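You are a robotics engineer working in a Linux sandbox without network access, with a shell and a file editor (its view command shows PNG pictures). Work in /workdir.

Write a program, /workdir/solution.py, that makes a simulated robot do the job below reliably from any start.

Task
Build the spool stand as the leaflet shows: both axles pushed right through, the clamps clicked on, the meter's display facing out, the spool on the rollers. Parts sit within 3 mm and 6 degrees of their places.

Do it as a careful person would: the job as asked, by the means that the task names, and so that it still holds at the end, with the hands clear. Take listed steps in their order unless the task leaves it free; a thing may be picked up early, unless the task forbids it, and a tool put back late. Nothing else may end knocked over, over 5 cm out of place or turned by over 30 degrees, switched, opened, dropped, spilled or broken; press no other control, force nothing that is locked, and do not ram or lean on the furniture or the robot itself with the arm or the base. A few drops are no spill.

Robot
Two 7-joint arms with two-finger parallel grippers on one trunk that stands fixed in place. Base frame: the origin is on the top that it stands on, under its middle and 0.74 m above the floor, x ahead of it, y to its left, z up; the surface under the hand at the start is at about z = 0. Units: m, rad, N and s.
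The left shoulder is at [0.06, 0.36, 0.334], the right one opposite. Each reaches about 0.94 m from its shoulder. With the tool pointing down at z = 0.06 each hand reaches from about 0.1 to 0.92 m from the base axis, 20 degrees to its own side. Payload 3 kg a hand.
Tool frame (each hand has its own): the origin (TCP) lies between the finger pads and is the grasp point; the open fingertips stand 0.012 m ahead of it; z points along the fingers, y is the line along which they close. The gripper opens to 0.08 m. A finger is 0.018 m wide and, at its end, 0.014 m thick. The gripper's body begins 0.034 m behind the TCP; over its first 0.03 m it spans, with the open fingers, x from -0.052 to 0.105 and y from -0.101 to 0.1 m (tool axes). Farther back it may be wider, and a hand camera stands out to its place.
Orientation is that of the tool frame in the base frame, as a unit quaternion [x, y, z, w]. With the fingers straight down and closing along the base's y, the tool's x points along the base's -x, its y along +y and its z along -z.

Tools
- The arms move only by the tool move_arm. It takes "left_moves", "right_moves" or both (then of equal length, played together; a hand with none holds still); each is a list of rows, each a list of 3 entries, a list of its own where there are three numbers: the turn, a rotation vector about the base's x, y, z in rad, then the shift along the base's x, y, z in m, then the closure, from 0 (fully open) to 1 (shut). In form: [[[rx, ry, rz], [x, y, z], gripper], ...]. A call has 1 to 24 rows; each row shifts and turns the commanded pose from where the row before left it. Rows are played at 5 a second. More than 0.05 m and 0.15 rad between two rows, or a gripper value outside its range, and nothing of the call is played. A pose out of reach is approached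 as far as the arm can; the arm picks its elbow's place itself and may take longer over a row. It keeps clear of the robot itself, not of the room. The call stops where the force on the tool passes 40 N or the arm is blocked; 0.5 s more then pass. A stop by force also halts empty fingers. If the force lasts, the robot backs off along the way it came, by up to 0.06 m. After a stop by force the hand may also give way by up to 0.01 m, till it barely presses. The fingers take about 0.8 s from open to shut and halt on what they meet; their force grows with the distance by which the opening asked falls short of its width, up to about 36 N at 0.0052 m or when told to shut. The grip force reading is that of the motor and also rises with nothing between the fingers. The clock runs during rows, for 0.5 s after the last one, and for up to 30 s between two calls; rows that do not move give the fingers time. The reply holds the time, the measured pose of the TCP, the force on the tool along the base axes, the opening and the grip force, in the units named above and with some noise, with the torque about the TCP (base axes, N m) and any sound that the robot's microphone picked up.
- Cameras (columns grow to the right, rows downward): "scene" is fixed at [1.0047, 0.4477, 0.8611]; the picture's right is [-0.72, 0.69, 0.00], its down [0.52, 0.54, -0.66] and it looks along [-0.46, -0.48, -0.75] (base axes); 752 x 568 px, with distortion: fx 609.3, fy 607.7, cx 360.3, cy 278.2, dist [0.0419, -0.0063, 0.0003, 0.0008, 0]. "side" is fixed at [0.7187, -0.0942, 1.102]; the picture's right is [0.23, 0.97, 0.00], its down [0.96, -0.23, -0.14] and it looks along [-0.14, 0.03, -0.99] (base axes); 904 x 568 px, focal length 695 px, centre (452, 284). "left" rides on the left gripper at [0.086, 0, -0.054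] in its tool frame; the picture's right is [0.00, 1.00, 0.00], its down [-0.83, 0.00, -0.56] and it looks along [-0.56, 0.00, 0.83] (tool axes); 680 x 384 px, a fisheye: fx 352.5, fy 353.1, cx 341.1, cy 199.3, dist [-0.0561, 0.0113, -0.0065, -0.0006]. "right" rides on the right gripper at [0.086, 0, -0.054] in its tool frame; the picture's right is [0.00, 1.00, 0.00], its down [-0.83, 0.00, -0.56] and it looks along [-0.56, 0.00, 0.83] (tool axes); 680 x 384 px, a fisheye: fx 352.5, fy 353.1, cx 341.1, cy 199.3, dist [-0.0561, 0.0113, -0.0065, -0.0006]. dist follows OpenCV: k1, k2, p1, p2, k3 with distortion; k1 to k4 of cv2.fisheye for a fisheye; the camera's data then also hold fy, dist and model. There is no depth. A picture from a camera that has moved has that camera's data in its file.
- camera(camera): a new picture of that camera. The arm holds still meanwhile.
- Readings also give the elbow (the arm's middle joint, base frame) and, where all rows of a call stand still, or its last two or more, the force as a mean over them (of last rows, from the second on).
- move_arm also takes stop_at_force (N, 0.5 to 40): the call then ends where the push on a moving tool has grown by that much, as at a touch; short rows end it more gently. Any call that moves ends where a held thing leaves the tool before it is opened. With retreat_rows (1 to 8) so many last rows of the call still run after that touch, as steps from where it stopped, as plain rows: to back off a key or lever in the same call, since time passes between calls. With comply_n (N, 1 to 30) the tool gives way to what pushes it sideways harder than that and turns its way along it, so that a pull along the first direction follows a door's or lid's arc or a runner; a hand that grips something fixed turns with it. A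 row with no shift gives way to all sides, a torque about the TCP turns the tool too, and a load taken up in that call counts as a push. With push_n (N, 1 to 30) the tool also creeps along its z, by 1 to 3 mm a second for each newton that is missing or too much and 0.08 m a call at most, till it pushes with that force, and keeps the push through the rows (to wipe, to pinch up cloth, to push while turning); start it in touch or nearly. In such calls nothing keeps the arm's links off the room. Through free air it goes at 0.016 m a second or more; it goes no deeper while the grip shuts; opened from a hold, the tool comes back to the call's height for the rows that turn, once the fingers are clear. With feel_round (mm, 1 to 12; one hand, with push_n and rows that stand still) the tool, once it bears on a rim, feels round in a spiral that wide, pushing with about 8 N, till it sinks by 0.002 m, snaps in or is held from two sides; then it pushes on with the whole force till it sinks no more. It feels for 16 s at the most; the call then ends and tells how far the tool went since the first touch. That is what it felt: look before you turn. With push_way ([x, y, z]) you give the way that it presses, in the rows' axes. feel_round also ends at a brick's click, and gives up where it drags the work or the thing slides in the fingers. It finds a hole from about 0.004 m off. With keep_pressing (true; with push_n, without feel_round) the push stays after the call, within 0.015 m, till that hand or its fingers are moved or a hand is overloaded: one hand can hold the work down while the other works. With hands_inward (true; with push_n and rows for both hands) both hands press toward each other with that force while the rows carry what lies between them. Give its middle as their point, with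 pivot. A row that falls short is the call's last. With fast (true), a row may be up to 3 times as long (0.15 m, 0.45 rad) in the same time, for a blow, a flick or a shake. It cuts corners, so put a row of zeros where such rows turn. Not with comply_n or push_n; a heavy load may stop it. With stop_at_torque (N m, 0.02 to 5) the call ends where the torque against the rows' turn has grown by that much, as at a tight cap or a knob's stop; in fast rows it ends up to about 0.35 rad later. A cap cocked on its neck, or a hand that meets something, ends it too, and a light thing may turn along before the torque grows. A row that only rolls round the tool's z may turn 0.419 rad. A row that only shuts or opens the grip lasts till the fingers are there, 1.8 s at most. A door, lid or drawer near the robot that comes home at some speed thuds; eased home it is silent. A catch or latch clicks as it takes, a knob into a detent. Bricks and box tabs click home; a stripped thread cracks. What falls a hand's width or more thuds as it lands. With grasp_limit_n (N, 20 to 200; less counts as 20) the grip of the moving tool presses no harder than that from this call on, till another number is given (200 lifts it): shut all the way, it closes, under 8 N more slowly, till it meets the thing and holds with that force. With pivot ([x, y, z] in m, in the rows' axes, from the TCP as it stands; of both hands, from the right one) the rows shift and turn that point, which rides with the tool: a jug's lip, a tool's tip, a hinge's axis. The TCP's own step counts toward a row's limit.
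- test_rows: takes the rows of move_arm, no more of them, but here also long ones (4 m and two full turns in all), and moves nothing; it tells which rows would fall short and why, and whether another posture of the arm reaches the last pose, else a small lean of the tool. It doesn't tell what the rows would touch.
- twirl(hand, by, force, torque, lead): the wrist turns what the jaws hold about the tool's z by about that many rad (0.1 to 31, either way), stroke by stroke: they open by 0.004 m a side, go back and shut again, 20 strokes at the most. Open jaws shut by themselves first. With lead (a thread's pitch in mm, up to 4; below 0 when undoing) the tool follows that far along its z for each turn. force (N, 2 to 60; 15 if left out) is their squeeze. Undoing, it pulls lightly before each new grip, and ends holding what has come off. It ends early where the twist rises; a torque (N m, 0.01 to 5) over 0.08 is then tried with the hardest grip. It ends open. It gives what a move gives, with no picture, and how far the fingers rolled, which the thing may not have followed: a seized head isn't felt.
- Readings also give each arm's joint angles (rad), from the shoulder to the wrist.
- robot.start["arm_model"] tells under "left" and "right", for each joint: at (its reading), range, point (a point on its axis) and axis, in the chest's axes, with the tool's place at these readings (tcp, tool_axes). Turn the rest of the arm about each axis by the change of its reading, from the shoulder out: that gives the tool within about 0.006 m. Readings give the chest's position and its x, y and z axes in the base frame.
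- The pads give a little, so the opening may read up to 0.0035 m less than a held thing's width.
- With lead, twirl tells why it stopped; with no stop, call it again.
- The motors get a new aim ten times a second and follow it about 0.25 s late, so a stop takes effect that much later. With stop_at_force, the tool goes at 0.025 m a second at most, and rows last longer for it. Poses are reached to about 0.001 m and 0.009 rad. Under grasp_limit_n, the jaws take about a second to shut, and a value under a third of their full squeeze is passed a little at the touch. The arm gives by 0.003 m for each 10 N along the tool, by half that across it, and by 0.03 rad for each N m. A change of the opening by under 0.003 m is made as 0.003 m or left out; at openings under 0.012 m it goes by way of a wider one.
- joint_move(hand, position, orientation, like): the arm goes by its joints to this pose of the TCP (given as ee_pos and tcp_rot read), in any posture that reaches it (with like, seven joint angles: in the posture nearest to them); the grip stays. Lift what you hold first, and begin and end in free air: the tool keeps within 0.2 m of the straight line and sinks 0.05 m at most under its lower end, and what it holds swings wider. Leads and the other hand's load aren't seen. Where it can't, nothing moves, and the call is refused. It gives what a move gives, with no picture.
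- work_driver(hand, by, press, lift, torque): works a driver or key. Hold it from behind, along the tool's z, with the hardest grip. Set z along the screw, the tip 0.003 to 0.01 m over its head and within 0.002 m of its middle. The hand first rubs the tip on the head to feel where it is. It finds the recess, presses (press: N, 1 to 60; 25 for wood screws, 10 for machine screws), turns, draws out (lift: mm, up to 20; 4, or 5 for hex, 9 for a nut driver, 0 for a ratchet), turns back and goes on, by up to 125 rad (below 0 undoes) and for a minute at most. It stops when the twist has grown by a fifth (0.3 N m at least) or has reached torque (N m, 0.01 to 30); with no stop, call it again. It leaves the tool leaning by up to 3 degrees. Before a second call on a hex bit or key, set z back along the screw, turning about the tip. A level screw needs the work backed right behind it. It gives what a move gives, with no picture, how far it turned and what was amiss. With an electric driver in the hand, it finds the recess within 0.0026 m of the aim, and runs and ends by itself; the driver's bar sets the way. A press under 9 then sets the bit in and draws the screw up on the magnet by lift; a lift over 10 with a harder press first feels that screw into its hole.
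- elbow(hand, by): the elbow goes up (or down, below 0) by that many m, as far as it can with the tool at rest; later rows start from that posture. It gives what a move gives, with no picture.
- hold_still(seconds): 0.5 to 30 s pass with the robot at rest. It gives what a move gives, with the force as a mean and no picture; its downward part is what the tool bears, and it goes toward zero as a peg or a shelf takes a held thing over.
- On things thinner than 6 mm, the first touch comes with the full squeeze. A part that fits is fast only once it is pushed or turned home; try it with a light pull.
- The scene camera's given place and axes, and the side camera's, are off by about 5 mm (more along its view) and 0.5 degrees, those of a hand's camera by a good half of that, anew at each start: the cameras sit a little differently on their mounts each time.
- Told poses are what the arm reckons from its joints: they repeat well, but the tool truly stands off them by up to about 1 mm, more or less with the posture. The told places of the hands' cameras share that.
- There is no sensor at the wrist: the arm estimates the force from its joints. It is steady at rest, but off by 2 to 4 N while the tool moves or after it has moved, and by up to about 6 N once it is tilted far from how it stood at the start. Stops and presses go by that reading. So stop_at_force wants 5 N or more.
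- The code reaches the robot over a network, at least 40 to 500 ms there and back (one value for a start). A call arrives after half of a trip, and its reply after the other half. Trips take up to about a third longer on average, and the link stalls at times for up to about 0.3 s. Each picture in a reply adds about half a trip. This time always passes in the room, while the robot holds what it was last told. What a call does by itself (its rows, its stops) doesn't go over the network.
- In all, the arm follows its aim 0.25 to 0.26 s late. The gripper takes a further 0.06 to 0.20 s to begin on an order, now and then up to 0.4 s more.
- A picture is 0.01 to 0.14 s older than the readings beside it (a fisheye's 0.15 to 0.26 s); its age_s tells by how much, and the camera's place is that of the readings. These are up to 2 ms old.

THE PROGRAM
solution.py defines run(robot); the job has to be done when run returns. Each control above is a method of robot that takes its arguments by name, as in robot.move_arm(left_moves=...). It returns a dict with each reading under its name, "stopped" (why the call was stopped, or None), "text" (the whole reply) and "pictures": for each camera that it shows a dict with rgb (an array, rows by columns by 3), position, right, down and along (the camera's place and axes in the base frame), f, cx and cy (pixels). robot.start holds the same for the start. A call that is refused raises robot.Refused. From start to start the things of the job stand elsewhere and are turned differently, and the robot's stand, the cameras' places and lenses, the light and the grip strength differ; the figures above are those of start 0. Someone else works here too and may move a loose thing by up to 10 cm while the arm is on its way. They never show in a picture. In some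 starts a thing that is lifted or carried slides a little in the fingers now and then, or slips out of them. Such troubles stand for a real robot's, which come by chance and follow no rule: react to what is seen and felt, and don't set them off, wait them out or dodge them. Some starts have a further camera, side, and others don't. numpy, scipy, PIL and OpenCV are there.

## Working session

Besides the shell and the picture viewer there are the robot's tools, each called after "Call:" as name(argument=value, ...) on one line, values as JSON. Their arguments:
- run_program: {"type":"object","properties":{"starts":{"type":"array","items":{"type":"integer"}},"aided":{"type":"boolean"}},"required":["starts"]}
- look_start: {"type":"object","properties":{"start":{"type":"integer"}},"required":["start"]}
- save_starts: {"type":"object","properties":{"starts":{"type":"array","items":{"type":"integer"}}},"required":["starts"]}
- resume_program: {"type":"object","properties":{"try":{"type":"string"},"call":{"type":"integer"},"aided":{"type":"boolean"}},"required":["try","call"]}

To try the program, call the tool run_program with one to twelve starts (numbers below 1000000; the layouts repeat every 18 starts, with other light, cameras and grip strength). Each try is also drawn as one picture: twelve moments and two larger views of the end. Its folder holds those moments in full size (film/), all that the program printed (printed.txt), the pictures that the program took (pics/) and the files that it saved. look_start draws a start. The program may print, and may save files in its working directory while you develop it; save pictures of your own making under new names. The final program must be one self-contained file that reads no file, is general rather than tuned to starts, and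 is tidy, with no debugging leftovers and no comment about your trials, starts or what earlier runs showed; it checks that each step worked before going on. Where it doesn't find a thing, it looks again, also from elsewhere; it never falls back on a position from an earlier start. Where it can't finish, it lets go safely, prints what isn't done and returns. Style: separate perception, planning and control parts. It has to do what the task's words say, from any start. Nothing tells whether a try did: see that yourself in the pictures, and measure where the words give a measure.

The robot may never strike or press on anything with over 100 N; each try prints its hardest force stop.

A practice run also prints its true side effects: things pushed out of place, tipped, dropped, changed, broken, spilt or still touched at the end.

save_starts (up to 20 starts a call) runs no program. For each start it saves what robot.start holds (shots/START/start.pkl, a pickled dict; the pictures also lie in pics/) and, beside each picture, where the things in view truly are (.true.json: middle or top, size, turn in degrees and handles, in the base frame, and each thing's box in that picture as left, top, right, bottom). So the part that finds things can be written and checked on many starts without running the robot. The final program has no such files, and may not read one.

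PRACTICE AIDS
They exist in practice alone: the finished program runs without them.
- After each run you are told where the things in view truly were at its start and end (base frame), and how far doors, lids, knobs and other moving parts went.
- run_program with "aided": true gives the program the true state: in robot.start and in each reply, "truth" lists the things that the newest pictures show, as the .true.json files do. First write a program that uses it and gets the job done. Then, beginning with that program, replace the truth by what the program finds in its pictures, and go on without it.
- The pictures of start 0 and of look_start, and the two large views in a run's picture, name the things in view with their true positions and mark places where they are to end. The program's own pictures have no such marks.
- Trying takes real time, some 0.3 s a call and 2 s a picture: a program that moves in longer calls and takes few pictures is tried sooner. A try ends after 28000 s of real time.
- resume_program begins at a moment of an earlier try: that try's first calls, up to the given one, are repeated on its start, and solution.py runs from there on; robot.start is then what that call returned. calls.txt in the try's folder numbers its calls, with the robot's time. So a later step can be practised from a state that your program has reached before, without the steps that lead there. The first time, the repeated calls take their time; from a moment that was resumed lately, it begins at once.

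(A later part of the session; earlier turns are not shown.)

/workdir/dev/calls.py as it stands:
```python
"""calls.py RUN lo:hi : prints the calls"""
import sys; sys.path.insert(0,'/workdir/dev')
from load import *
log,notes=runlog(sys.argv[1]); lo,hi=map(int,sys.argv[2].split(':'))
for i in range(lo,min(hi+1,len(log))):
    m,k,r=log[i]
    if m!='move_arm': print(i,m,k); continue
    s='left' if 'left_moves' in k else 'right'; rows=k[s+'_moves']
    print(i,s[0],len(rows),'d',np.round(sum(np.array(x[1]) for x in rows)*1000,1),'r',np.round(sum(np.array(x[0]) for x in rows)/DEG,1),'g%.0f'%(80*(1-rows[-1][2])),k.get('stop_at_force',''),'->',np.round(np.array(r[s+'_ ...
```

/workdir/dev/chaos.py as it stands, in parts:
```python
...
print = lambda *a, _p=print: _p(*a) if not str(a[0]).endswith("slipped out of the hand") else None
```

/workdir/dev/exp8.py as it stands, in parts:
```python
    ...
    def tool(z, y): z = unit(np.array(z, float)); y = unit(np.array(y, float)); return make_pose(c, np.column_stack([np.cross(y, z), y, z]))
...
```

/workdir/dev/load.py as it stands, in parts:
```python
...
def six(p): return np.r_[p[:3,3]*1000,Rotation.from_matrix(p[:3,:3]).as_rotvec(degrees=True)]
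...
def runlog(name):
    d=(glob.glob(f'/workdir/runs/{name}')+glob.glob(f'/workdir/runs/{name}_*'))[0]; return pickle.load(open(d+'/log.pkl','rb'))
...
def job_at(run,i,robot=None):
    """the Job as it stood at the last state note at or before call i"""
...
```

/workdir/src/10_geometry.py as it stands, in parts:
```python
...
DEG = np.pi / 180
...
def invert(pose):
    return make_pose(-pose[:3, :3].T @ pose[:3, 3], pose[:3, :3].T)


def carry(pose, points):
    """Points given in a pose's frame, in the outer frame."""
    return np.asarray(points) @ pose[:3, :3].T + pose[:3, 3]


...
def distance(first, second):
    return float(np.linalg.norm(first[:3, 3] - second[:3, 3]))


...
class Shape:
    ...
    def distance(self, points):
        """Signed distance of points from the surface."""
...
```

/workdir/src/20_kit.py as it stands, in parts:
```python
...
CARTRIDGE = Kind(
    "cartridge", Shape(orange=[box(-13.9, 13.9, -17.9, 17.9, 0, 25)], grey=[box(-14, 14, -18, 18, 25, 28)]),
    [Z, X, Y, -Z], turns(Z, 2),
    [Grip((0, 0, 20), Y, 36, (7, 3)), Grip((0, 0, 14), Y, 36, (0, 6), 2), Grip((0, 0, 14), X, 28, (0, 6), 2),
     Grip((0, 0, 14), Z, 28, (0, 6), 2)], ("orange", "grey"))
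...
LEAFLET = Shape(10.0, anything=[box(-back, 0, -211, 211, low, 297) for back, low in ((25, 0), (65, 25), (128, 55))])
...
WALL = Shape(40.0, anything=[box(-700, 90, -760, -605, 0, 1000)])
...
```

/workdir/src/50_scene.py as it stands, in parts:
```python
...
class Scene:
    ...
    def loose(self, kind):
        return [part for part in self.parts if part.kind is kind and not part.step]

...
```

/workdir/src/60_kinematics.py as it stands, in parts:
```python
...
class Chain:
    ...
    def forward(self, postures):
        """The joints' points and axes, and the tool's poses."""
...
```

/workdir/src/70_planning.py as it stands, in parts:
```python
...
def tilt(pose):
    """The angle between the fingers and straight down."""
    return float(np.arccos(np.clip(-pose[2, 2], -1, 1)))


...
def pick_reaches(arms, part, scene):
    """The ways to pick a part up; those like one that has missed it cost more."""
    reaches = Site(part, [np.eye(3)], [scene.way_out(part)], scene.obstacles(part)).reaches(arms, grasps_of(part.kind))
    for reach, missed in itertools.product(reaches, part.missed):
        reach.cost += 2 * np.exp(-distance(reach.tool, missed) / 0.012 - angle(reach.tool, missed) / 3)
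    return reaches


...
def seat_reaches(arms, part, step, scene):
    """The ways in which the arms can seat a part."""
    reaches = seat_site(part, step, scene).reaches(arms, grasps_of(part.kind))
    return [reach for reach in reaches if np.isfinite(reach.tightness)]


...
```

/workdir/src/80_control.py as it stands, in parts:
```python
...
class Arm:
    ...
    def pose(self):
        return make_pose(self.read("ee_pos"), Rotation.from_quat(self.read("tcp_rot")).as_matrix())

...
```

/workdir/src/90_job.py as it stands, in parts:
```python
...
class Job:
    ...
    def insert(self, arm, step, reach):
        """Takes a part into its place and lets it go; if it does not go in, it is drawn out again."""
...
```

```bash
cd /workdir && export OMP_NUM_THREADS=1 && python dev/calls.py 027_start43 886:895 | cut -c1-190; python dev/calls.py 027_start43 912:916 | cut -c1-190; python dev/story.py 027_start48 3 4 5 | cut -c1-120 | head -64; cat > /tmp/a.py <<'EOF'
import sys; sys.path.insert(0,'/workdir/dev')
from load import *
def desc(r):
    if not r: return r
    g=r.grasp.grip
    return '%s grip%s ax%s w%d tilt%.0f cost%.1f+%.1f tight%.1f'%(r.arm.side,g.spot,g.axis.round(1),g.width,tilt(r.tool)/DEG,r.grasp.cost,r.cost,r.tightness)+' toolx%s z%s at %s'%(r.tool[:3,0].round(1),r.tool[:3,2].round(1),r.tool[:3,3])
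if __name__=='__main__':
    job,step=job_at('027_start43',72)
    s=job.scene; m=s.loose(CARTRIDGE)[0]; print(six(m.pose),m.pose[:3,:3].round(2))
    seats=seat_reaches(job.arms,m,step,s); print(len(seats), sorted({(r.grasp.grip.width,round(tilt(r.tool)/DEG)) for r in seats}))
    picks=pick_reaches(job.arms,m,s)
    for p in [p for p in picks if p.grasp.pose[2,2]<-0.6][:12]: print(desc(p))
    log,notes=runlog('027_start43'); a=job.arms[1]
    for i in (892,893,915):
        r=log[i][2]
        if 'right_joint angles' not in r: continue
        q=np.array(r['right_joint angles']); pts,_,t=a.chain.forward(q[None]); print(i,q,'wall',np.round(WALL.distance(carry(invert(s.board),pts[0]))*1000)[3:],'leaf',np.round(LEAFLET.distance(carry(invert(s.leaflet[0].pose),pts[0]))*1000)[3:],(pts[0,[3,4,6]]*1000).round().tolist())
EOF
cp /tmp/a.py dev/desc.py; python /tmp/a.py
```

```text
886 l 6 d [12.5  8.6 42.4] r [0. 0. 0.] g30  -> [ 534.8 -144.2   69.9] F [2.2, -1.4, 0.3] w30.1  
887 l 19 d [-50.6  60.  115.1] r [ 3.9 -7.2 85.7] g30  -> [484.7 -84.2 185. ] F [1.5, -0.1, 0.5] w30.1  
888 camera {'camera': 'left'}
889 l 22 d [ -4.6 504.6 145.1] r [ 8.2 14.7 59.4] g30  -> [479.8 419.6 329.4] F [0.4, 0.1, 1.8] w30.1  
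890 elbow {'hand': 'left', 'by': 0.3}
891 r 24 d [   1.9  120.3 -133.3] r [-24.   -7.  111.8] g18  -> [ 480.4 -278.3  196.4] F [-0.9, 0.3, -0.9] w18.0  
892 r 24 d [   1.6  100.2 -133.3] r [-17.6  -7.2  97. ] g18  -> [ 483.3 -191.2  171.5] F [-1.5, 0.7, -1.4] w18.0 stopped in row 19 (right hand): the arm  
893 r 3 d [-0.4 31.  39.2] r [0. 0. 0.] g18  -> [ 482.6 -177.5  186.2] F [-1.1, -0.1, -0.7] w18.0 stopped in row 3 (right hand): the arm w 
894 r 17 d [ 80.  -42.9  -3.9] r [ 23.8  29.3 -82.4] g18  -> [ 549.2 -213.6  183.6] F [-0.9, 2.4, -0.8] w18.0 stopped in row 14 (right hand): the arm  
895 r 3 d [-11.2  33.3  35.5] r [0. 0. 0.] g18  -> [ 538.1 -181.   218.8] F [-1.6, 2.1, -1.5] w18.0  
912 l 23 d [-34.1 557.7 130.7] r [-3.  -5.9 59.9] g30  -> [479.3 419.2 330.4] F [0.8, 0.4, 1.0] w30.1  
913 r 24 d [   1.5  115.1 -127.5] r [-25.4  -7.1 106.8] g18  -> [ 481.3 -285.8  201.2] F [-1.4, 0.7, -1.9] w18.0  
914 r 24 d [   1.4  105.5 -103.2] r [-19.1  -5.4 101.2] g18  -> [ 483.2 -212.4  170.2] F [-2.5, 0.9, -1.6] w18.0 stopped in row 18 (right hand): the arm  
915 r 3 d [-0.4 33.  37.6] r [0. 0. 0.] g18  -> [ 483.  -179.1  208.3] F [-2.0, -0.3, -0.1] w18.0  
916 r 16 d [ 79.2 -41.1 -25.4] r [ 22.6  28.9 -67.2] g18  -> [ 549.2 -213.2  187.4] F [0.2, -0.3, -1.3] w18.0 stopped in row 14 (right hand): the arm  
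   151 confirm bearing 0.75 0.74 T[ 519 -205   19] y0 t90 e[-0.   0.9 -0. ]
   153 confirm bearing 0.97 0.82 T[ 519 -205   19] y0 t90 e[-0.1  0.3 -0. ]
   158 grip r Y7 spot(0, 0, 0) pose[  0.   0.  13. 180.   0.   0.]
   159 trouble the bearing slipped out of the hand
   174 found bearing 0.23  T[483 -60  29] y1 t90 e[196.9  98.6 -17.6]
   177 confirm bearing 0.63 -1.00 T[483 -60  29] y1 t90 e[195.5  97.2 -18. ]
   177 trouble the bearing is not where it was
   191 found bearing 0.57  T[483 -60  29] y1 t90 e[ 22.3 330.9  -5.8]
   194 confirm bearing 0.09 -0.28 T[483 -60  29] y1 t90 e[ 34.6 328.2 -10. ]
   194 trouble the bearing is not where it was
   241 found bearing 0.33  T[ 519 -265   19] y0 t90 e[-88.  -43.8  -1.1]
   244 confirm bearing 0.74 0.74 T[ 589 -205   19] y0 t90 e[ 0.8 -0.7 -0.1]
   246 confirm bearing 0.97 0.76 T[ 589 -205   19] y0 t90 e[-0.3  0.2 -0. ]
   251 grip r Y7 spot(0, 0, 0) pose[ -1.   0.  13. 180.  -0.  -0.]
   253 held bearing 0.00  T[462  28  80] y-1 t90 e[ 1.5  0.8 -0.4]
   257 push 0.4 [ 2.  -1.  -1.5]
   258 held bearing 0.00  T[459  25  56] y-4 t90 e[0.9 0.5 0.4]
   258 misfit [4.3 0.9 0.2]
   261 seated bearing 1.00  T[459  26  52] y0 t90 e[-0.   0.4  0.1]
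   261 misfit [0.2 1.  0.4]
   264 confirm bearing 0.73 0.73 T[ 519 -265   19] y0 t90 e[ 0.9 -1.4 -0.1]
   267 confirm bearing 0.98 0.84 T[ 519 -265   19] y0 t90 e[-0.1  0.3 -0.1]
   273 grip r Y7 spot(0, 0, 0) pose[  0.   0.  13.   0. 180.   0.]
   274 drop 0
   274 trouble the bearing slipped out of the hand
   290 found bearing 0.60  T[459  26  52] y0 t90 e[ 95.3 120.9 -35.6]
   293 confirm bearing 0.23 -0.28 T[459  26  52] y0 t90 e[ 87.7 136.1 -33. ]
   293 trouble the bearing is not where it was
   308 found bearing 0.17  T[ 521 -226   12] y71 t0 e[-12.9 -27.8   5. ]
   310 confirm bearing 0.20 -0.30 T[ 521 -226   12] y71 t0 e[ -9.2 -23.    5.7]
   310 trouble the bearing is not where it was
   330 found bearing 0.80  T[ 589 -265   19] y0 t90 e[-63.2 -61.9  -2.9]
   333 confirm bearing 0.73 0.77 T[ 589 -265   19] y0 t90 e[ 0.7 -1.2 -0.1]
   335 confirm bearing 0.99 0.74 T[ 589 -265   19] y0 t90 e[-0.2 -0.1 -0.1]
   340 grip r Y7 spot(0, 0, 0) pose[  1.   0.  13.   0. 180.   0.]
   342 held bearing 3.00  T[541  25  81] y-2 t90 e[ 3.4  0.9 -2.2]
   342 held bearing 1.00  T[541  25  81] y-2 t90 e[ 3.8  0.9 -2.4]
   345 push 1.9 [ 3.9 -0.5  1.8]
   346 held bearing 2.00  T[538  26  60] y-4 t90 e[-1.8  0.4  1.3]
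   346 held bearing 0.00  T[538  26  60] y-4 t90 e[-1.9  0.4  1.4]
   346 misfit [9.1 3.7 0.4]
   349 seated bearing 1.00  T[540  26  52] y-180 t90 e[-1.2  0.1  0.9]
   349 misfit [1.  0.8 0.1]
   352 confirm bearing 0.00 -0.30 T[ 521 -226   12] y71 t0 e[-89.9 -82.8   5.9]
   352 trouble the bearing is not where it was
   371 found bearing 0.38  T[ 521 -226   12] y71 t0 e[ 0.4  0.7 -1.3]
   373 confirm bearing 0.94 0.58 T[ 521 -226   12] y71 t0 e[-1.2 -0.7 -0.3]
   375 confirm bearing 0.96 0.79 T[ 521 -226   12] y71 t0 e[ 0.1  0.6 -0.2]
   380 grip r X22 spot(0, 0, 0) pose[  0.   9.   0.  69. -69.  69.]
   389 confirm bearing 0.97 0.75 T[ 518 -152   12] y98 t0 e[-0.5 -0.4 -0.3]
   391 confirm bearing 0.94 0.72 T[ 518 -152   12] y98 t0 e[-0.1  0.8 -0.3]
   395 grip r Z22 spot(0, 0, 0) pose[  -0.    9.    0.   -0. -127.  127.]
   403 confirm bearing 0.97 0.65 T[ 520 -150   12] y113 t0 e[ 0.7  0.5 -0.3]
   405 confirm bearing 0.88 0.68 T[ 520 -150   12] y113 t0 e[-0.1  0.5 -0.3]
   410 grip r X22 spot(0, 0, 0) pose[  0.   9.   0.  69. -69.  69.]
   411 trouble the bearing slipped out of the hand
   434 found bearing 0.66  T[ 519 -149   12] y105 t0 e[ -66.  -148.9    5.4]
   436 confirm bearing 0.11 -0.30 T[ 519 -149   12] y105 t0 e[ -65.  -143.2    7.9]
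   436 trouble the bearing is not where it was
   447 found bearing 0.49  T[483 -60  29] y1 t90 e[-139.4  -93.9   -8.7]
   450 confirm bearing 0.00 -0.30 T[483 -60  29] y1 t90 e[-139.3  -93.9  -10. ]
   450 trouble the bearing is not where it was
   464 found bearing 0.38  T[ 519 -149   12] y105 t0 e[ -77.7 -160.9    3.6]
   467 confirm bearing 0.00 -0.30 T[ 519 -149   12] y105 t0 e[ -77.7 -160.9    3.6]
[523.05 121.5   22.09  52.49 -78.5   52.51] [[-0.   -0.92 -0.38]
 [-0.    0.38 -0.92]
 [ 1.   -0.   -0.  ]]
32 [(28, 0), (36, 0), (36, 15)]
892 [ 1.82 -0.38 -1.66  2.64 -1.39  0.23 -2.13] wall [156. 304. 304. 407.] leaf [436. 271. 271. 260.] [[170.0, -460.0, 625.0], [395.0, -312.0, 339.0], [446.0, -209.0, 263.0]]
893 [ 1.74 -0.36 -1.54  2.65 -1.27  0.24 -2.2 ] wall [164. 319. 319. 421.] leaf [436. 267. 267. 267.] [[160.0, -452.0, 631.0], [390.0, -297.0, 353.0], [445.0, -195.0, 278.0]]
915 [ 1.6  -0.42 -1.33  2.65 -1.25  0.41 -1.93] wall [146. 331. 331. 427.] leaf [445. 273. 273. 277.] [[144.0, -469.0, 630.0], [384.0, -285.0, 380.0], [444.0, -189.0, 300.0]]
```

```bash
cd /workdir && ls && wc -l src/* && cat dev/build.sh && cat src/10_geometry.py src/20_kit.py
```

```text
__pycache__
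dev
pics
runs
shots
solution.py
src
start0
   258 src/10_geometry.py
   212 src/20_kit.py
   130 src/30_camera.py
   220 src/40_search.py
   333 src/50_scene.py
    68 src/60_kinematics.py
   312 src/70_planning.py
   141 src/80_control.py
   367 src/90_job.py
  2041 total
#!/bin/bash
# build.sh [final]  : concatenates src/*.py (+ dev hooks unless 'final') into solution.py
cd /workdir; cat src/*.py > solution.py
[ "$1" = final ] || cat dev/hooks.py ${1:+dev/$1} >> solution.py
python -m py_compile solution.py && wc -l solution.py
"""Builds the spool stand from the kit on the bench, in the order of its leaflet.

Parts: geometry, the kit's description, perception, planning, control and the job itself.
Poses are 4 x 4 matrices and lengths are in metres, but shapes are written in millimetres.
"""
import contextlib
import itertools
from dataclasses import dataclass
from functools import cached_property, lru_cache

import cv2
import numpy as np
from scipy.ndimage import gaussian_filter1d
from scipy.spatial.transform import Rotation

MM = 1e-3
DEG = np.pi / 180
X, Y, Z = np.eye(3)
SIGNS = (-1, 1)


class Trouble(Exception):
    """A step did not work."""


# ---------------------------------------------------------------------------------------------
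# Geometry
# ---------------------------------------------------------------------------------------------

def highest(scored):
    """The thing with the highest score among (score, thing) pairs."""
    return max(scored, key=lambda pair: pair[0])[1]


def unit(vector):
    return vector / (np.linalg.norm(vector) + 1e-12)


def turn(vector):
    """The rotation matrix of a rotation vector."""
    return Rotation.from_rotvec(vector).as_matrix()


def turn_between(start, end):
    """The rotation vector, in outer axes, that takes the axes of one pose to those of another."""
    return Rotation.from_matrix(end[:3, :3] @ start[:3, :3].T).as_rotvec()


def swing(start, end):
    """The shortest rotation vector that takes one unit vector to another."""
    axis = np.cross(start, end)
    size = np.arctan2(np.linalg.norm(axis), start @ end)
    return unit(axis if size < 3.14 else np.cross(start, np.roll(start, 1))) * size


def make_pose(position=(0, 0, 0), rotation=None):
    pose = np.eye(4)
    pose[:3, 3] = position
    if rotation is not None:
        pose[:3, :3] = rotation
    return pose


def invert(pose):
    return make_pose(-pose[:3, :3].T @ pose[:3, 3], pose[:3, :3].T)


def carry(pose, points):
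    """Points given in a pose's frame, in the outer frame."""
    return np.asarray(points) @ pose[:3, :3].T + pose[:3, 3]


def moved(pose, shift=(0, 0, 0), rotation=(0, 0, 0), about=None):
    """A pose turned about a point (its origin by default) and shifted, all in outer axes."""
    about = pose[:3, 3] if about is None else about
    matrix = turn(rotation)
    return make_pose(about + matrix @ (pose[:3, 3] - about) + shift, matrix @ pose[:3, :3])


def distance(first, second):
    return float(np.linalg.norm(first[:3, 3] - second[:3, 3]))


def angle(first, second):
    return float(np.linalg.norm(turn_between(first, second)))


def box(x0, x1, y0, y1, z0, z1):
    """A solid, as (axis, centre, half size); a box has no axis."""
    low, high = np.array([x0, y0, z0]) * MM, np.array([x1, y1, z1]) * MM
    return -1, (low + high) / 2, np.abs(high - low) / 2


def cylinder(axis, radius, start, end, centre=(0, 0, 0)):
    centre, half = np.array(centre, float), np.full(3, float(radius))
    centre[axis], half[axis] = (start + end) / 2, abs(end - start) / 2
    return axis, centre * MM, half * MM


def tray(x, y, half_x, half_y, wall, z0, z1):
    """Four walls round an opening."""
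    return ([box(x - half_x - wall, x + half_x + wall, y + s * half_y, y + s * (half_y + wall), z0, z1)
             for s in SIGNS]
            + [box(x + s * half_x, x + s * (half_x + wall), y - half_y, y + half_y, z0, z1) for s in SIGNS])


class Shape:
    """A union of boxes and cylinders, given by colour, whose edges are sampled every `step` mm.

    A `bore` is the radius (mm) of a hole along its y axis, which counts for distances alone.
    """

    def __init__(self, step=2.0, bore=-np.inf, **by_colour):
        solids = [solid for group in by_colour.values() for solid in group]
        self.by_colour = by_colour
        self.colours = [colour for colour, group in by_colour.items() for _ in group]
        self.axes, self.centres, self.halves = (np.array(column) for column in zip(*solids))
        self.step, self.bore = step * MM, bore * MM
        self.cylinders = [(j, axis, [k for k in range(3) if k != axis])
                          for j, axis in enumerate(self.axes) if axis >= 0]
        self.corners = [self._corners(*solid) for solid in solids]
        self.wires = [self._wire(*solid) for solid in solids]
        self.low, self.high = (self.centres - self.halves).min(0), (self.centres + self.halves).max(0)
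        self.middle, self.radius = (self.low + self.high) / 2, np.linalg.norm(self.high - self.low) / 2

    @staticmethod
    def _corners(axis, centre, half):
        if axis < 0:
            return centre + half * np.array(list(itertools.product(SIGNS, repeat=3)))
        ring = [(end, np.cos(t), np.sin(t)) for end in SIGNS for t in np.arange(24) * np.pi / 12]
        return centre + half * np.roll(ring, axis, axis=1)

    def _wire(self, axis, centre, half):
        """Points all along one solid's edges, and round its side if it is a cylinder."""
        spans = [np.linspace(-1, 1, int(2 * h / self.step) + 2) for h in half]
        if axis < 0:
            unit = [np.roll([(t, a, b) for t in spans[k] for a in SIGNS for b in SIGNS], k, axis=1) for k in range(3)]
            return centre + half * np.vstack(unit)
        ring = [(along, np.cos(t), np.sin(t)) for along in spans[axis] for t in np.arange(24) * np.pi / 12]
        return centre + half * np.roll(ring, axis, axis=1)

    def _along(self, half):
        count = max(1, int((2 * half - 1.5 * MM) / self.step))
        return ((np.arange(count) + 0.5) / count * 2 - 1) * max(0, 1 - 0.75 * MM / half)

    @cached_property
    def creases(self):
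        """Points and tangents of the edges of the union."""
        rows = []
        for axis, centre, half in zip(self.axes, self.centres, self.halves):
            if axis >= 0:
                count = int(9 * half[axis - 1] / self.step)
                for end, t in itertools.product(SIGNS, np.arange(count) * 2 * np.pi / count):
                    rows.append((centre + half * np.roll((end, np.cos(t), np.sin(t)), axis),
                                 np.roll((0, -np.sin(t), np.cos(t)), axis), np.roll(X, axis)))
                continue
            for k in np.flatnonzero(half > 1.4 * MM):
                for t, a, b in itertools.product(self._along(half[k]), SIGNS, SIGNS):
                    rows.append((centre + half * np.roll((t, a, b), k), np.roll(X, k), np.roll(Y, k)))
        points, tangents, sides = np.array(rows).transpose(1, 0, 2)
        filled = sum(self.distance(points + 0.05 * MM * (a * sides + b * np.cross(tangents, sides))) < 0
                     for a in SIGNS for b in SIGNS)
        return points[filled % 2 == 1], tangents[filled % 2 == 1]

    def edges(self, eye):
        """Points and tangents of the creases and of the cylinders' limbs that are in sight of a point."""
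        points, tangents = ([part] for part in self.creases)
        for j, axis, _ in self.cylinders:
            _, u, v = np.roll(eye - self.centres[j], -axis)
            spread = np.arccos(min(1.0, self.halves[j, axis - 1] / np.hypot(u, v)))
            limbs = [(along, np.cos(t), np.sin(t)) for along in self._along(self.halves[j, axis])
                     for t in np.arctan2(v, u) + spread * np.array(SIGNS)]
            points.append(self.centres[j] + self.halves[j] * np.roll(limbs, axis, axis=1))
            tangents.append(np.tile(np.roll(X, axis), (len(limbs), 1)))
        points, tangents = np.vstack(points), np.vstack(tangents)
        seen = self.entries(eye, points, -0.15 * MM).min(0) >= 1
        return points[seen], tangents[seen]

    def distance(self, points):
        """Signed distance of points from the surface."""
        offsets = points.T[:, None] - self.centres.T[..., None]
        excess = np.abs(offsets) - self.halves.T[..., None]
        for j, _, (u, v) in self.cylinders:
            excess[u, j], excess[v, j] = np.hypot(offsets[u, j], offsets[v, j]) - self.halves[j, u], -1
        solid = (np.sqrt((np.maximum(excess, 0) ** 2).sum(0)) + np.minimum(excess.max(0), 0)).min(0)
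        return np.maximum(solid, self.bore - np.hypot(points[:, 0], points[:, 2]))

    def entries(self, eye, points, margin):
        """At what share of the way from the eye to each point each solid, grown by a margin, is entered."""
        halves = np.maximum(self.halves + margin, 1e-5).T[..., None]
        origin = (eye - self.centres).T[..., None] / halves
        ray = np.ascontiguousarray((points - eye).T + 1e-12)[:, None] / halves
        middle, half = -origin / ray, np.abs(1 / ray)
        enter, leave = (middle - half).max(0), (middle + half).min(0)
        for j, _, across in self.cylinders:
            start, way = origin[across, j, 0], ray[across, j]
            a, b = (way ** 2).sum(0), start @ way
            root = np.sqrt(np.maximum(b * b - a * (start @ start - 1), 0))
            enter[j], leave[j] = np.maximum(enter[j], (-b - root) / a), np.minimum(leave[j], (-b + root) / a)
        return np.where((enter < leave) & (leave > 0), enter, np.inf)


@dataclass(eq=False)
class Body:
    """A shape at a pose."""
    shape: Shape
    pose: np.ndarray

    @property
    def middle(self):
        return carry(self.pose, self.shape.middle)

    @property
    def corners(self):
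        return carry(self.pose, np.vstack(self.shape.corners))

    @property
    def wire(self):
        return carry(self.pose, np.vstack(self.shape.wires))

    def entries(self, eye, points, margin=0.0):
        inverse = invert(self.pose)
        return self.shape.entries(carry(inverse, eye), carry(inverse, points), margin)

    def hides(self, eye, points):
        """Which of some points the body hides from an eye."""
        towards, rays = self.middle - eye, points - eye
        shares = np.clip(rays @ towards / (rays ** 2).sum(1), 0, 1)
        hidden = np.linalg.norm(shares[:, None] * rays - towards, axis=1) < self.shape.radius
        if hidden.any():
            hidden[hidden] = self.entries(eye, points[hidden], 0.5 * MM).min(0) < 1
        return hidden

    def overlaps(self, other):
        """Whether the middle of one of the body's solids lies inside another body."""
        return other.gap_to_points(carry(self.pose, self.shape.centres), MM) < 0

    def gap_to_points(self, points, limit):
        """The least distance to any of the points, or the limit if that is less."""
        points = carry(invert(self.pose), points)
        near = points[((points > self.shape.low - limit) & (points < self.shape.high + limit)).all(1)]
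        return min(limit, self.shape.distance(near).min()) if len(near) else limit

    def gap(self, others, limit):
        """The least distance to any of the other bodies, or the limit if that is less."""
        wire = self.wire
        for other in others:
            if np.linalg.norm(other.middle - self.middle) < other.shape.radius + self.shape.radius + limit:
                limit = other.gap_to_points(wire, limit)
                limit = self.gap_to_points(other.wire, limit)
        return limit


def clearance(bodies, obstacles, limit):
    """How far some bodies keep from the bench's top and from the obstacles, up to a limit."""
    for body in bodies:
        limit = body.gap(obstacles, min(limit, body.corners[:, 2].min()))
    return limit


# ---------------------------------------------------------------------------------------------
# The kit, the bench and the hand
# ---------------------------------------------------------------------------------------------

@dataclass
class Grip:
    """Where a part may be pinched: a spot (mm), the closing axis, the width there, how far the TCP may stay
    behind the spot, how little the grip is liked, and the room that the open jaws leave on each side."""
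    spot: tuple
    axis: np.ndarray
    width: float
    backs: tuple
    cost: float = 0.0
    room: float = 9.0


@dataclass(eq=False)
class Kind:
    """A kind of part, whose frame is parallel to the base's when it is seated.

    It can lie with any of `rests` up, looks and fits the same under the rotations `alike`, and is
    looked for by the colours in `tells`, or else by the first of its colours.
    """
    name: str
    shape: Shape
    rests: list
    alike: list
    grips: list = ()
    tells: tuple = ()

    @cached_property
    def mark(self):
        """The piece of it that it is looked for by."""
        return Shape(**{colour: self.shape.by_colour[colour] for colour in self.tells or self.shape.colours[:1]})


def turns(axis, count):
    return [turn(axis * 2 * np.pi * k / count) for k in range(count)]


def both_ends(rotations):
    return [rotation @ flip for rotation in rotations for flip in turns(Z, 2)]


def cheek_solids():
    solids = [box(-60, 60, -6, 6, 0, 20), box(-12.7, 12.7, -6, 6, 20, 23)]
    for s in SIGNS:
        solids += [box(s * 12.7, s * 28.4, -6, 6, 20, 37), box(s * 51.6, s * 60, -6, 6, 20, 37),
                   box(s * 28.4, s * 51.6, -4.4, 4.4, 20, 23)]
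        for side in SIGNS:
            solids += [box(s * x0, s * x1, side * 4.4, side * 6, 20, top)
                       for x0, x1, top in ((28.4, 34.5, 37), (34.5, 45.5, 28), (45.5, 51.6, 37))]
    return solids


def base_solids():
    solids = [box(-98, 98, -58, 58, 0, 8), *tray(0, 0, 15.3, 19.3, 2, 8, 17.5),
              *tray(83, 0, 8.15, 25, 2.2, 8, 18.5), *tray(-85, 0, 7.05, 7.05, 2.2, 8, 26.6)]
    for side in SIGNS:
        solids += tray(0, side * 36, 61.2, 7.2, 2, 8, 22.8)
        for x in (-40, 40):
            solids += [box(x + x0, x + x1, side * 11, side * 17, 8, top)
                       for x0, x1, top in ((-15.7, -12.65, 47), (-12.65, 12.65, 31.4), (12.65, 15.7, 47))]
    return solids


BASE = Kind("base", Shape(3.0, grey=base_solids()), [Z], [np.eye(3)])
CARTRIDGE = Kind(
    "cartridge", Shape(orange=[box(-13.9, 13.9, -17.9, 17.9, 0, 25)], grey=[box(-14, 14, -18, 18, 25, 28)]),
    [Z, X, Y, -Z], turns(Z, 2),
    [Grip((0, 0, 20), Y, 36, (7, 3)), Grip((0, 0, 14), Y, 36, (0, 6), 2), Grip((0, 0, 14), X, 28, (0, 6), 2),
     Grip((0, 0, 14), Z, 28, (0, 6), 2)], ("orange", "grey"))
CHEEK = Kind(
    "cheek", Shape(blue=cheek_solids()), [Z, Y, -Z], turns(Z, 2),
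    [*(Grip((x, 0, 29), Y, 12, (8,)) for x in (-40, 40)), *(Grip((x, 0, 12), Y, 12, (0, 8), 3) for x in (-40, 0, 40)),
     *(Grip((x, 0, 18.5), Z, 37, (0, 7.5), 2) for x in (-21, 21))])
BEARING = Kind(
    "bearing", Shape(1.2, steel=[cylinder(1, 11, -3.5, 3.5), cylinder(1, 5.8, -3.7, 3.7)],
                     red=[cylinder(1, 8.8, -3.6, 3.6)]),
    [Z, Y], both_ends(turns(Y, 24)),
    [Grip((0, 0, 0), Y, 7, (13,)), *(Grip((0, 0, 0), r @ X, 22, (4, 9.5), 3) for r in turns(Y, 12)[:6])])
ROLLER = Kind(
    "roller", Shape(dark=[cylinder(1, 12, -26, 26), *(cylinder(1, 16, s * 26, s * 29) for s in SIGNS)]),
    [Z, Y], both_ends(turns(Y, 24)),
    [Grip((0, 0, 0), r @ X, 24, (4,)) for r in turns(Y, 24)[:12]] + [Grip((0, 0, 0), Y, 58, (0, 8), 3)])
AXLE = Kind(
    "axle", Shape(steel=[cylinder(1, 4.0, -46, 42), cylinder(1, 2.8, -51, -46)],
                  red=[cylinder(1, 9, 42.6, 57.4), cylinder(1, 8.4, 42, 58)]),
    [Z, Z + 0.056 * Y], turns(Y, 24),
    [Grip((0, 53.5, 0), r @ X, 18, (3, 5)) for r in turns(Y, 24)[:12]] + [Grip((0, 10, 0), X, 7.6, (3, 7), 3)],
    ("red",))
CLAMP = Kind(
    "clamp", Shape(yellow=[box(-60, 60, -6, 6, 20, 28), box(-27, 27, -6, 6, 12, 20), box(-12, 12, -6, 6, 0, 12),
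                           *(box(s * 54, s * 60, -6, 6, 12, 20) for s in SIGNS)]),
    [Z, Y, -Z], turns(Z, 2),
    [Grip((0, 0, 22), Y, 12, (4,)), *(Grip((x, 0, 22), Y, 12, (4,), 3) for x in (-20, 20)),
     Grip((0, 0, 14), Z, 28, (0, 7.5), 2), *(Grip((x, 0, 24), Z, 8, (0, 7.5), 2) for x in (-40, 40))])
GUIDE = Kind(
    "guide", Shape(green=[box(-6, 6, -6, 6, 0, 68), cylinder(0, 12, -6, 6, (0, 0, 68))]),
    [Z, X, Y + 0.088 * Z], turns(Z, 2),
    [Grip((0, 0, 68), X, 12, (3,)), Grip((0, 0, 68), Y, 24, (3, 7.5), 1),
     *(Grip((0, 0, z), axis, 12, (0, 7.5), 2) for z in (20, 44) for axis in (X, Y))])
METER = Kind(
    "meter", Shape(dark=[box(-7, 7, -24, 24, 0, 32)], display=[box(6, 7.1, -20.3, 20.3, 12, 31.8)]),
    [Z, X, -X, -Z, Y], [np.eye(3)],
    [Grip((0, 0, 22), X, 14, (4,)), Grip((0, 0, 22), Y, 48, (4,), 1), Grip((0, 0, 16), Y, 48, (6.5, 12), 2),
     *(Grip((0, y, 16), Z, 32, (0, 6.5), 1) for y in (-10, 0, 10)),
     *(Grip((0, y, 22), X, 14, (4,), 1) for y in (-14, 14))])
SPOOL = Kind(
    "spool", Shape(3.0, 26, purple=[cylinder(1, 62, -19.5, 19.5)], grey=[cylinder(1, 70, s * 19.5, s * 22) for s in SIGNS]),
    [Z, Y], both_ends(turns(Y, 24)), [Grip((0, 0, 0), Y, 44, (50,), room=13), Grip((48, 0, 0), X, 44, (19,), 6)],
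    ("purple", "grey"))
KINDS = (SPOOL, BASE, CHEEK, CLAMP, GUIDE, AXLE, CARTRIDGE, ROLLER, METER, BEARING)


@dataclass(eq=False)
class Step:
    """A step of the leaflet: a part's place in the base's frame (mm) and how it goes in.

    It goes in along `way` at `pace` mm a row, and is guided over the last `depth` mm. It is let go `drop` mm
    short of its place, or up to `slack` mm earlier if it meets a force of `touch` N; one that has to bear on a stop
    is pushed up to `beyond` mm further, and one that `clicks` is pressed home. `follows` marks the axes along which
    the place moves with the cheeks, which have play in their slots.
    """
    kind: Kind
    place: tuple
    depth: float
    drop: float = 0.5
    follows: tuple = (0, 0, 0)
    way: tuple = (0, 0, -1)
    clicks: bool = False
    pace: float = 2.0
    touch: float = 8.0
    slack: float = 2.0
    beyond: float = 0.0

    @property
    def rise(self):
        """How far over its place the part is held to be seen together with the stand."""
        return (min(self.depth, 28) + 12) * MM


STEPS = [
    Step(CARTRIDGE, (0, 0, 10), 7.5),
    *(Step(CHEEK, (0, y, 10), 12.8) for y in (36, -36)),
    *(Step(BEARING, (x, y, 44), 14, 3.5, (1, 1, 0), slack=4) for y in (36, -36) for x in (-40, 40)),
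    *(Step(ROLLER, (x, 0, 43.4), 28, 2, (0, 1, 0)) for x in (-40, 40)),
    *(Step(AXLE, (x, 0, 43.6), 93, 0.3, (1, 1, 0), (0, -1, 0), pace=1.5, touch=5, beyond=2) for x in (-40, 40)),
    *(Step(CLAMP, (0, y, 35.6), 11.5, 2.5, (1, 1, 0), clicks=True) for y in (36, -36)),
    Step(GUIDE, (-85, 0, 10), 16.6),
    Step(METER, (83, 0, 10), 8.5),
    Step(SPOOL, (0, 0, 115), 10),
]

# The leaflet lies on a wedge and leans back by 30 degrees; it is found by the figure at its lower right.
SHEET = Shape(10.0, anything=[box(-3, 0, -210, 210, 0, 297)])
LEAFLET = Shape(10.0, anything=[box(-back, 0, -211, 211, low, 297) for back, low in ((25, 0), (65, 25), (128, 55))])
FIGURE = Kind("leaflet", Shape(purple=[box(-1, 0, 90, 163, 32, 56)], grey=[box(-1, 0, 50, 203, 0, 7)],
                               yellow=[box(-1, 0, 90, 163, z, z + 8) for z in (19, 61)]),
              [X + 1.732 * Z], [np.eye(3)])

# The kit board, its label, the wall at the end of the bench and the bench's top, in the board's frame.
BOARD = Shape(8.0, anything=[box(-160, 160, -440, 440, 0, 8)])
BOARD_TOP = 8 * MM
LABEL = Shape(10.0, steel=[box(128, 156, -425, -295, 7, 8)])
WALL = Shape(40.0, anything=[box(-700, 90, -760, -605, 0, 1000)])
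BENCH = Shape(100.0, anything=[box(-300, 204, -595, 590, -30, 0)])


def forks(ys, inner, seat, top):
    """Forks that a rod lies in."""
    return [box(x0, x1, y - 2.5, y + 2.5, 8, z) for y in ys
            for x0, x1, z in ((-inner - 3, -inner, top), (-inner, inner, seat), (inner, inner + 3, top))]


# The board's cradles: the kind that they hold, their shape, and the places (mm) of the parts in them.
CRADLES = [(kind, Shape(board=solids), make_pose(np.array(place) * MM)) for kind, solids, places in (
    (CHEEK, tray(0, 0, 61.5, 7.2, 2, 8, 18), [(70, y, 8) for y in (-395, -333)]),
    (CLAMP, tray(0, 0, 13, 7.2, 2, 8, 18), [(-85, y, 8) for y in (-395, -333)]),
    (BEARING, tray(0, 0, 12, 4.3, 2, 8, 18), [(x, y, 19) for x in (40, 110) for y in (-255, -195)]),
    (ROLLER, forks((-14, 14), 12.6, 14, 25), [(x, -225, 26) for x in (-120, -50)]),
    (AXLE, forks((-28, 30), 4.5, 17, 23.5), [(x, 228, 21) for x in (55, 115)]),
    (GUIDE, tray(0, 0, 7, 7, 2, 8, 22), [(-60, -125, 8)]),
    (SPOOL, tray(0, 0, 32, 24, 3, 8, 21), [(-70, 330, 80)])) for place in places]

# The robot's post and the feet of its arms, in the base frame.
TRUNK = Shape(20.0, anything=[cylinder(2, 50, 0, 900), *(cylinder(2, 95, 0, 400, (50, s * 360, 0)) for s in SIGNS)])

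# The tool's frame: fingers down, the hand camera's place, and the way in which it sees best.
DOWN = np.diag([-1.0, 1.0, -1.0])
CAMERA = np.array([86, 0, -54]) * MM
SIGHT = turn(-27 * DEG * Y) @ Z
WIDEST = 80
PADS = Shape(1.0, dark=[box(-8.5, 8.7, s * 40, s * 49.3, -5.5, 9.5) for s in SIGNS])
BETWEEN_PADS = Shape(anything=[box(-10, 10, -42, 42, -8, 11)])
HAND_BODY = Shape(4.0, anything=[
    box(-24, 24, -101, 101, -44, -34), box(-33, 33, -103, 103, -100, -44), box(-55, -30, -22, 22, -92, -40),
    box(68, 111, -24, 24, -94, -43), box(30, 75, -18, 18, -104, -60), cylinder(2, 52, -230, -100)])


@lru_cache(maxsize=None)
def fingers_shape(opening):
    """The fingers in the tool's frame, with the jaws so many mm apart."""
    return Shape(4.0, anything=[box(-half, half, s * opening / 2, s * (opening / 2 + out), z0, z1) for s in SIGNS
                                for half, out, z0, z1 in ((9, 14.2, -6, 12), (9.5, 20, -15, -6), (10.5, 26.5, -36, -15))])


@lru_cache(maxsize=None)
def hand_shape(opening):
    return Shape(4.0, anything=fingers_shape(opening).by_colour["anything"] + HAND_BODY.by_colour["anything"])
```

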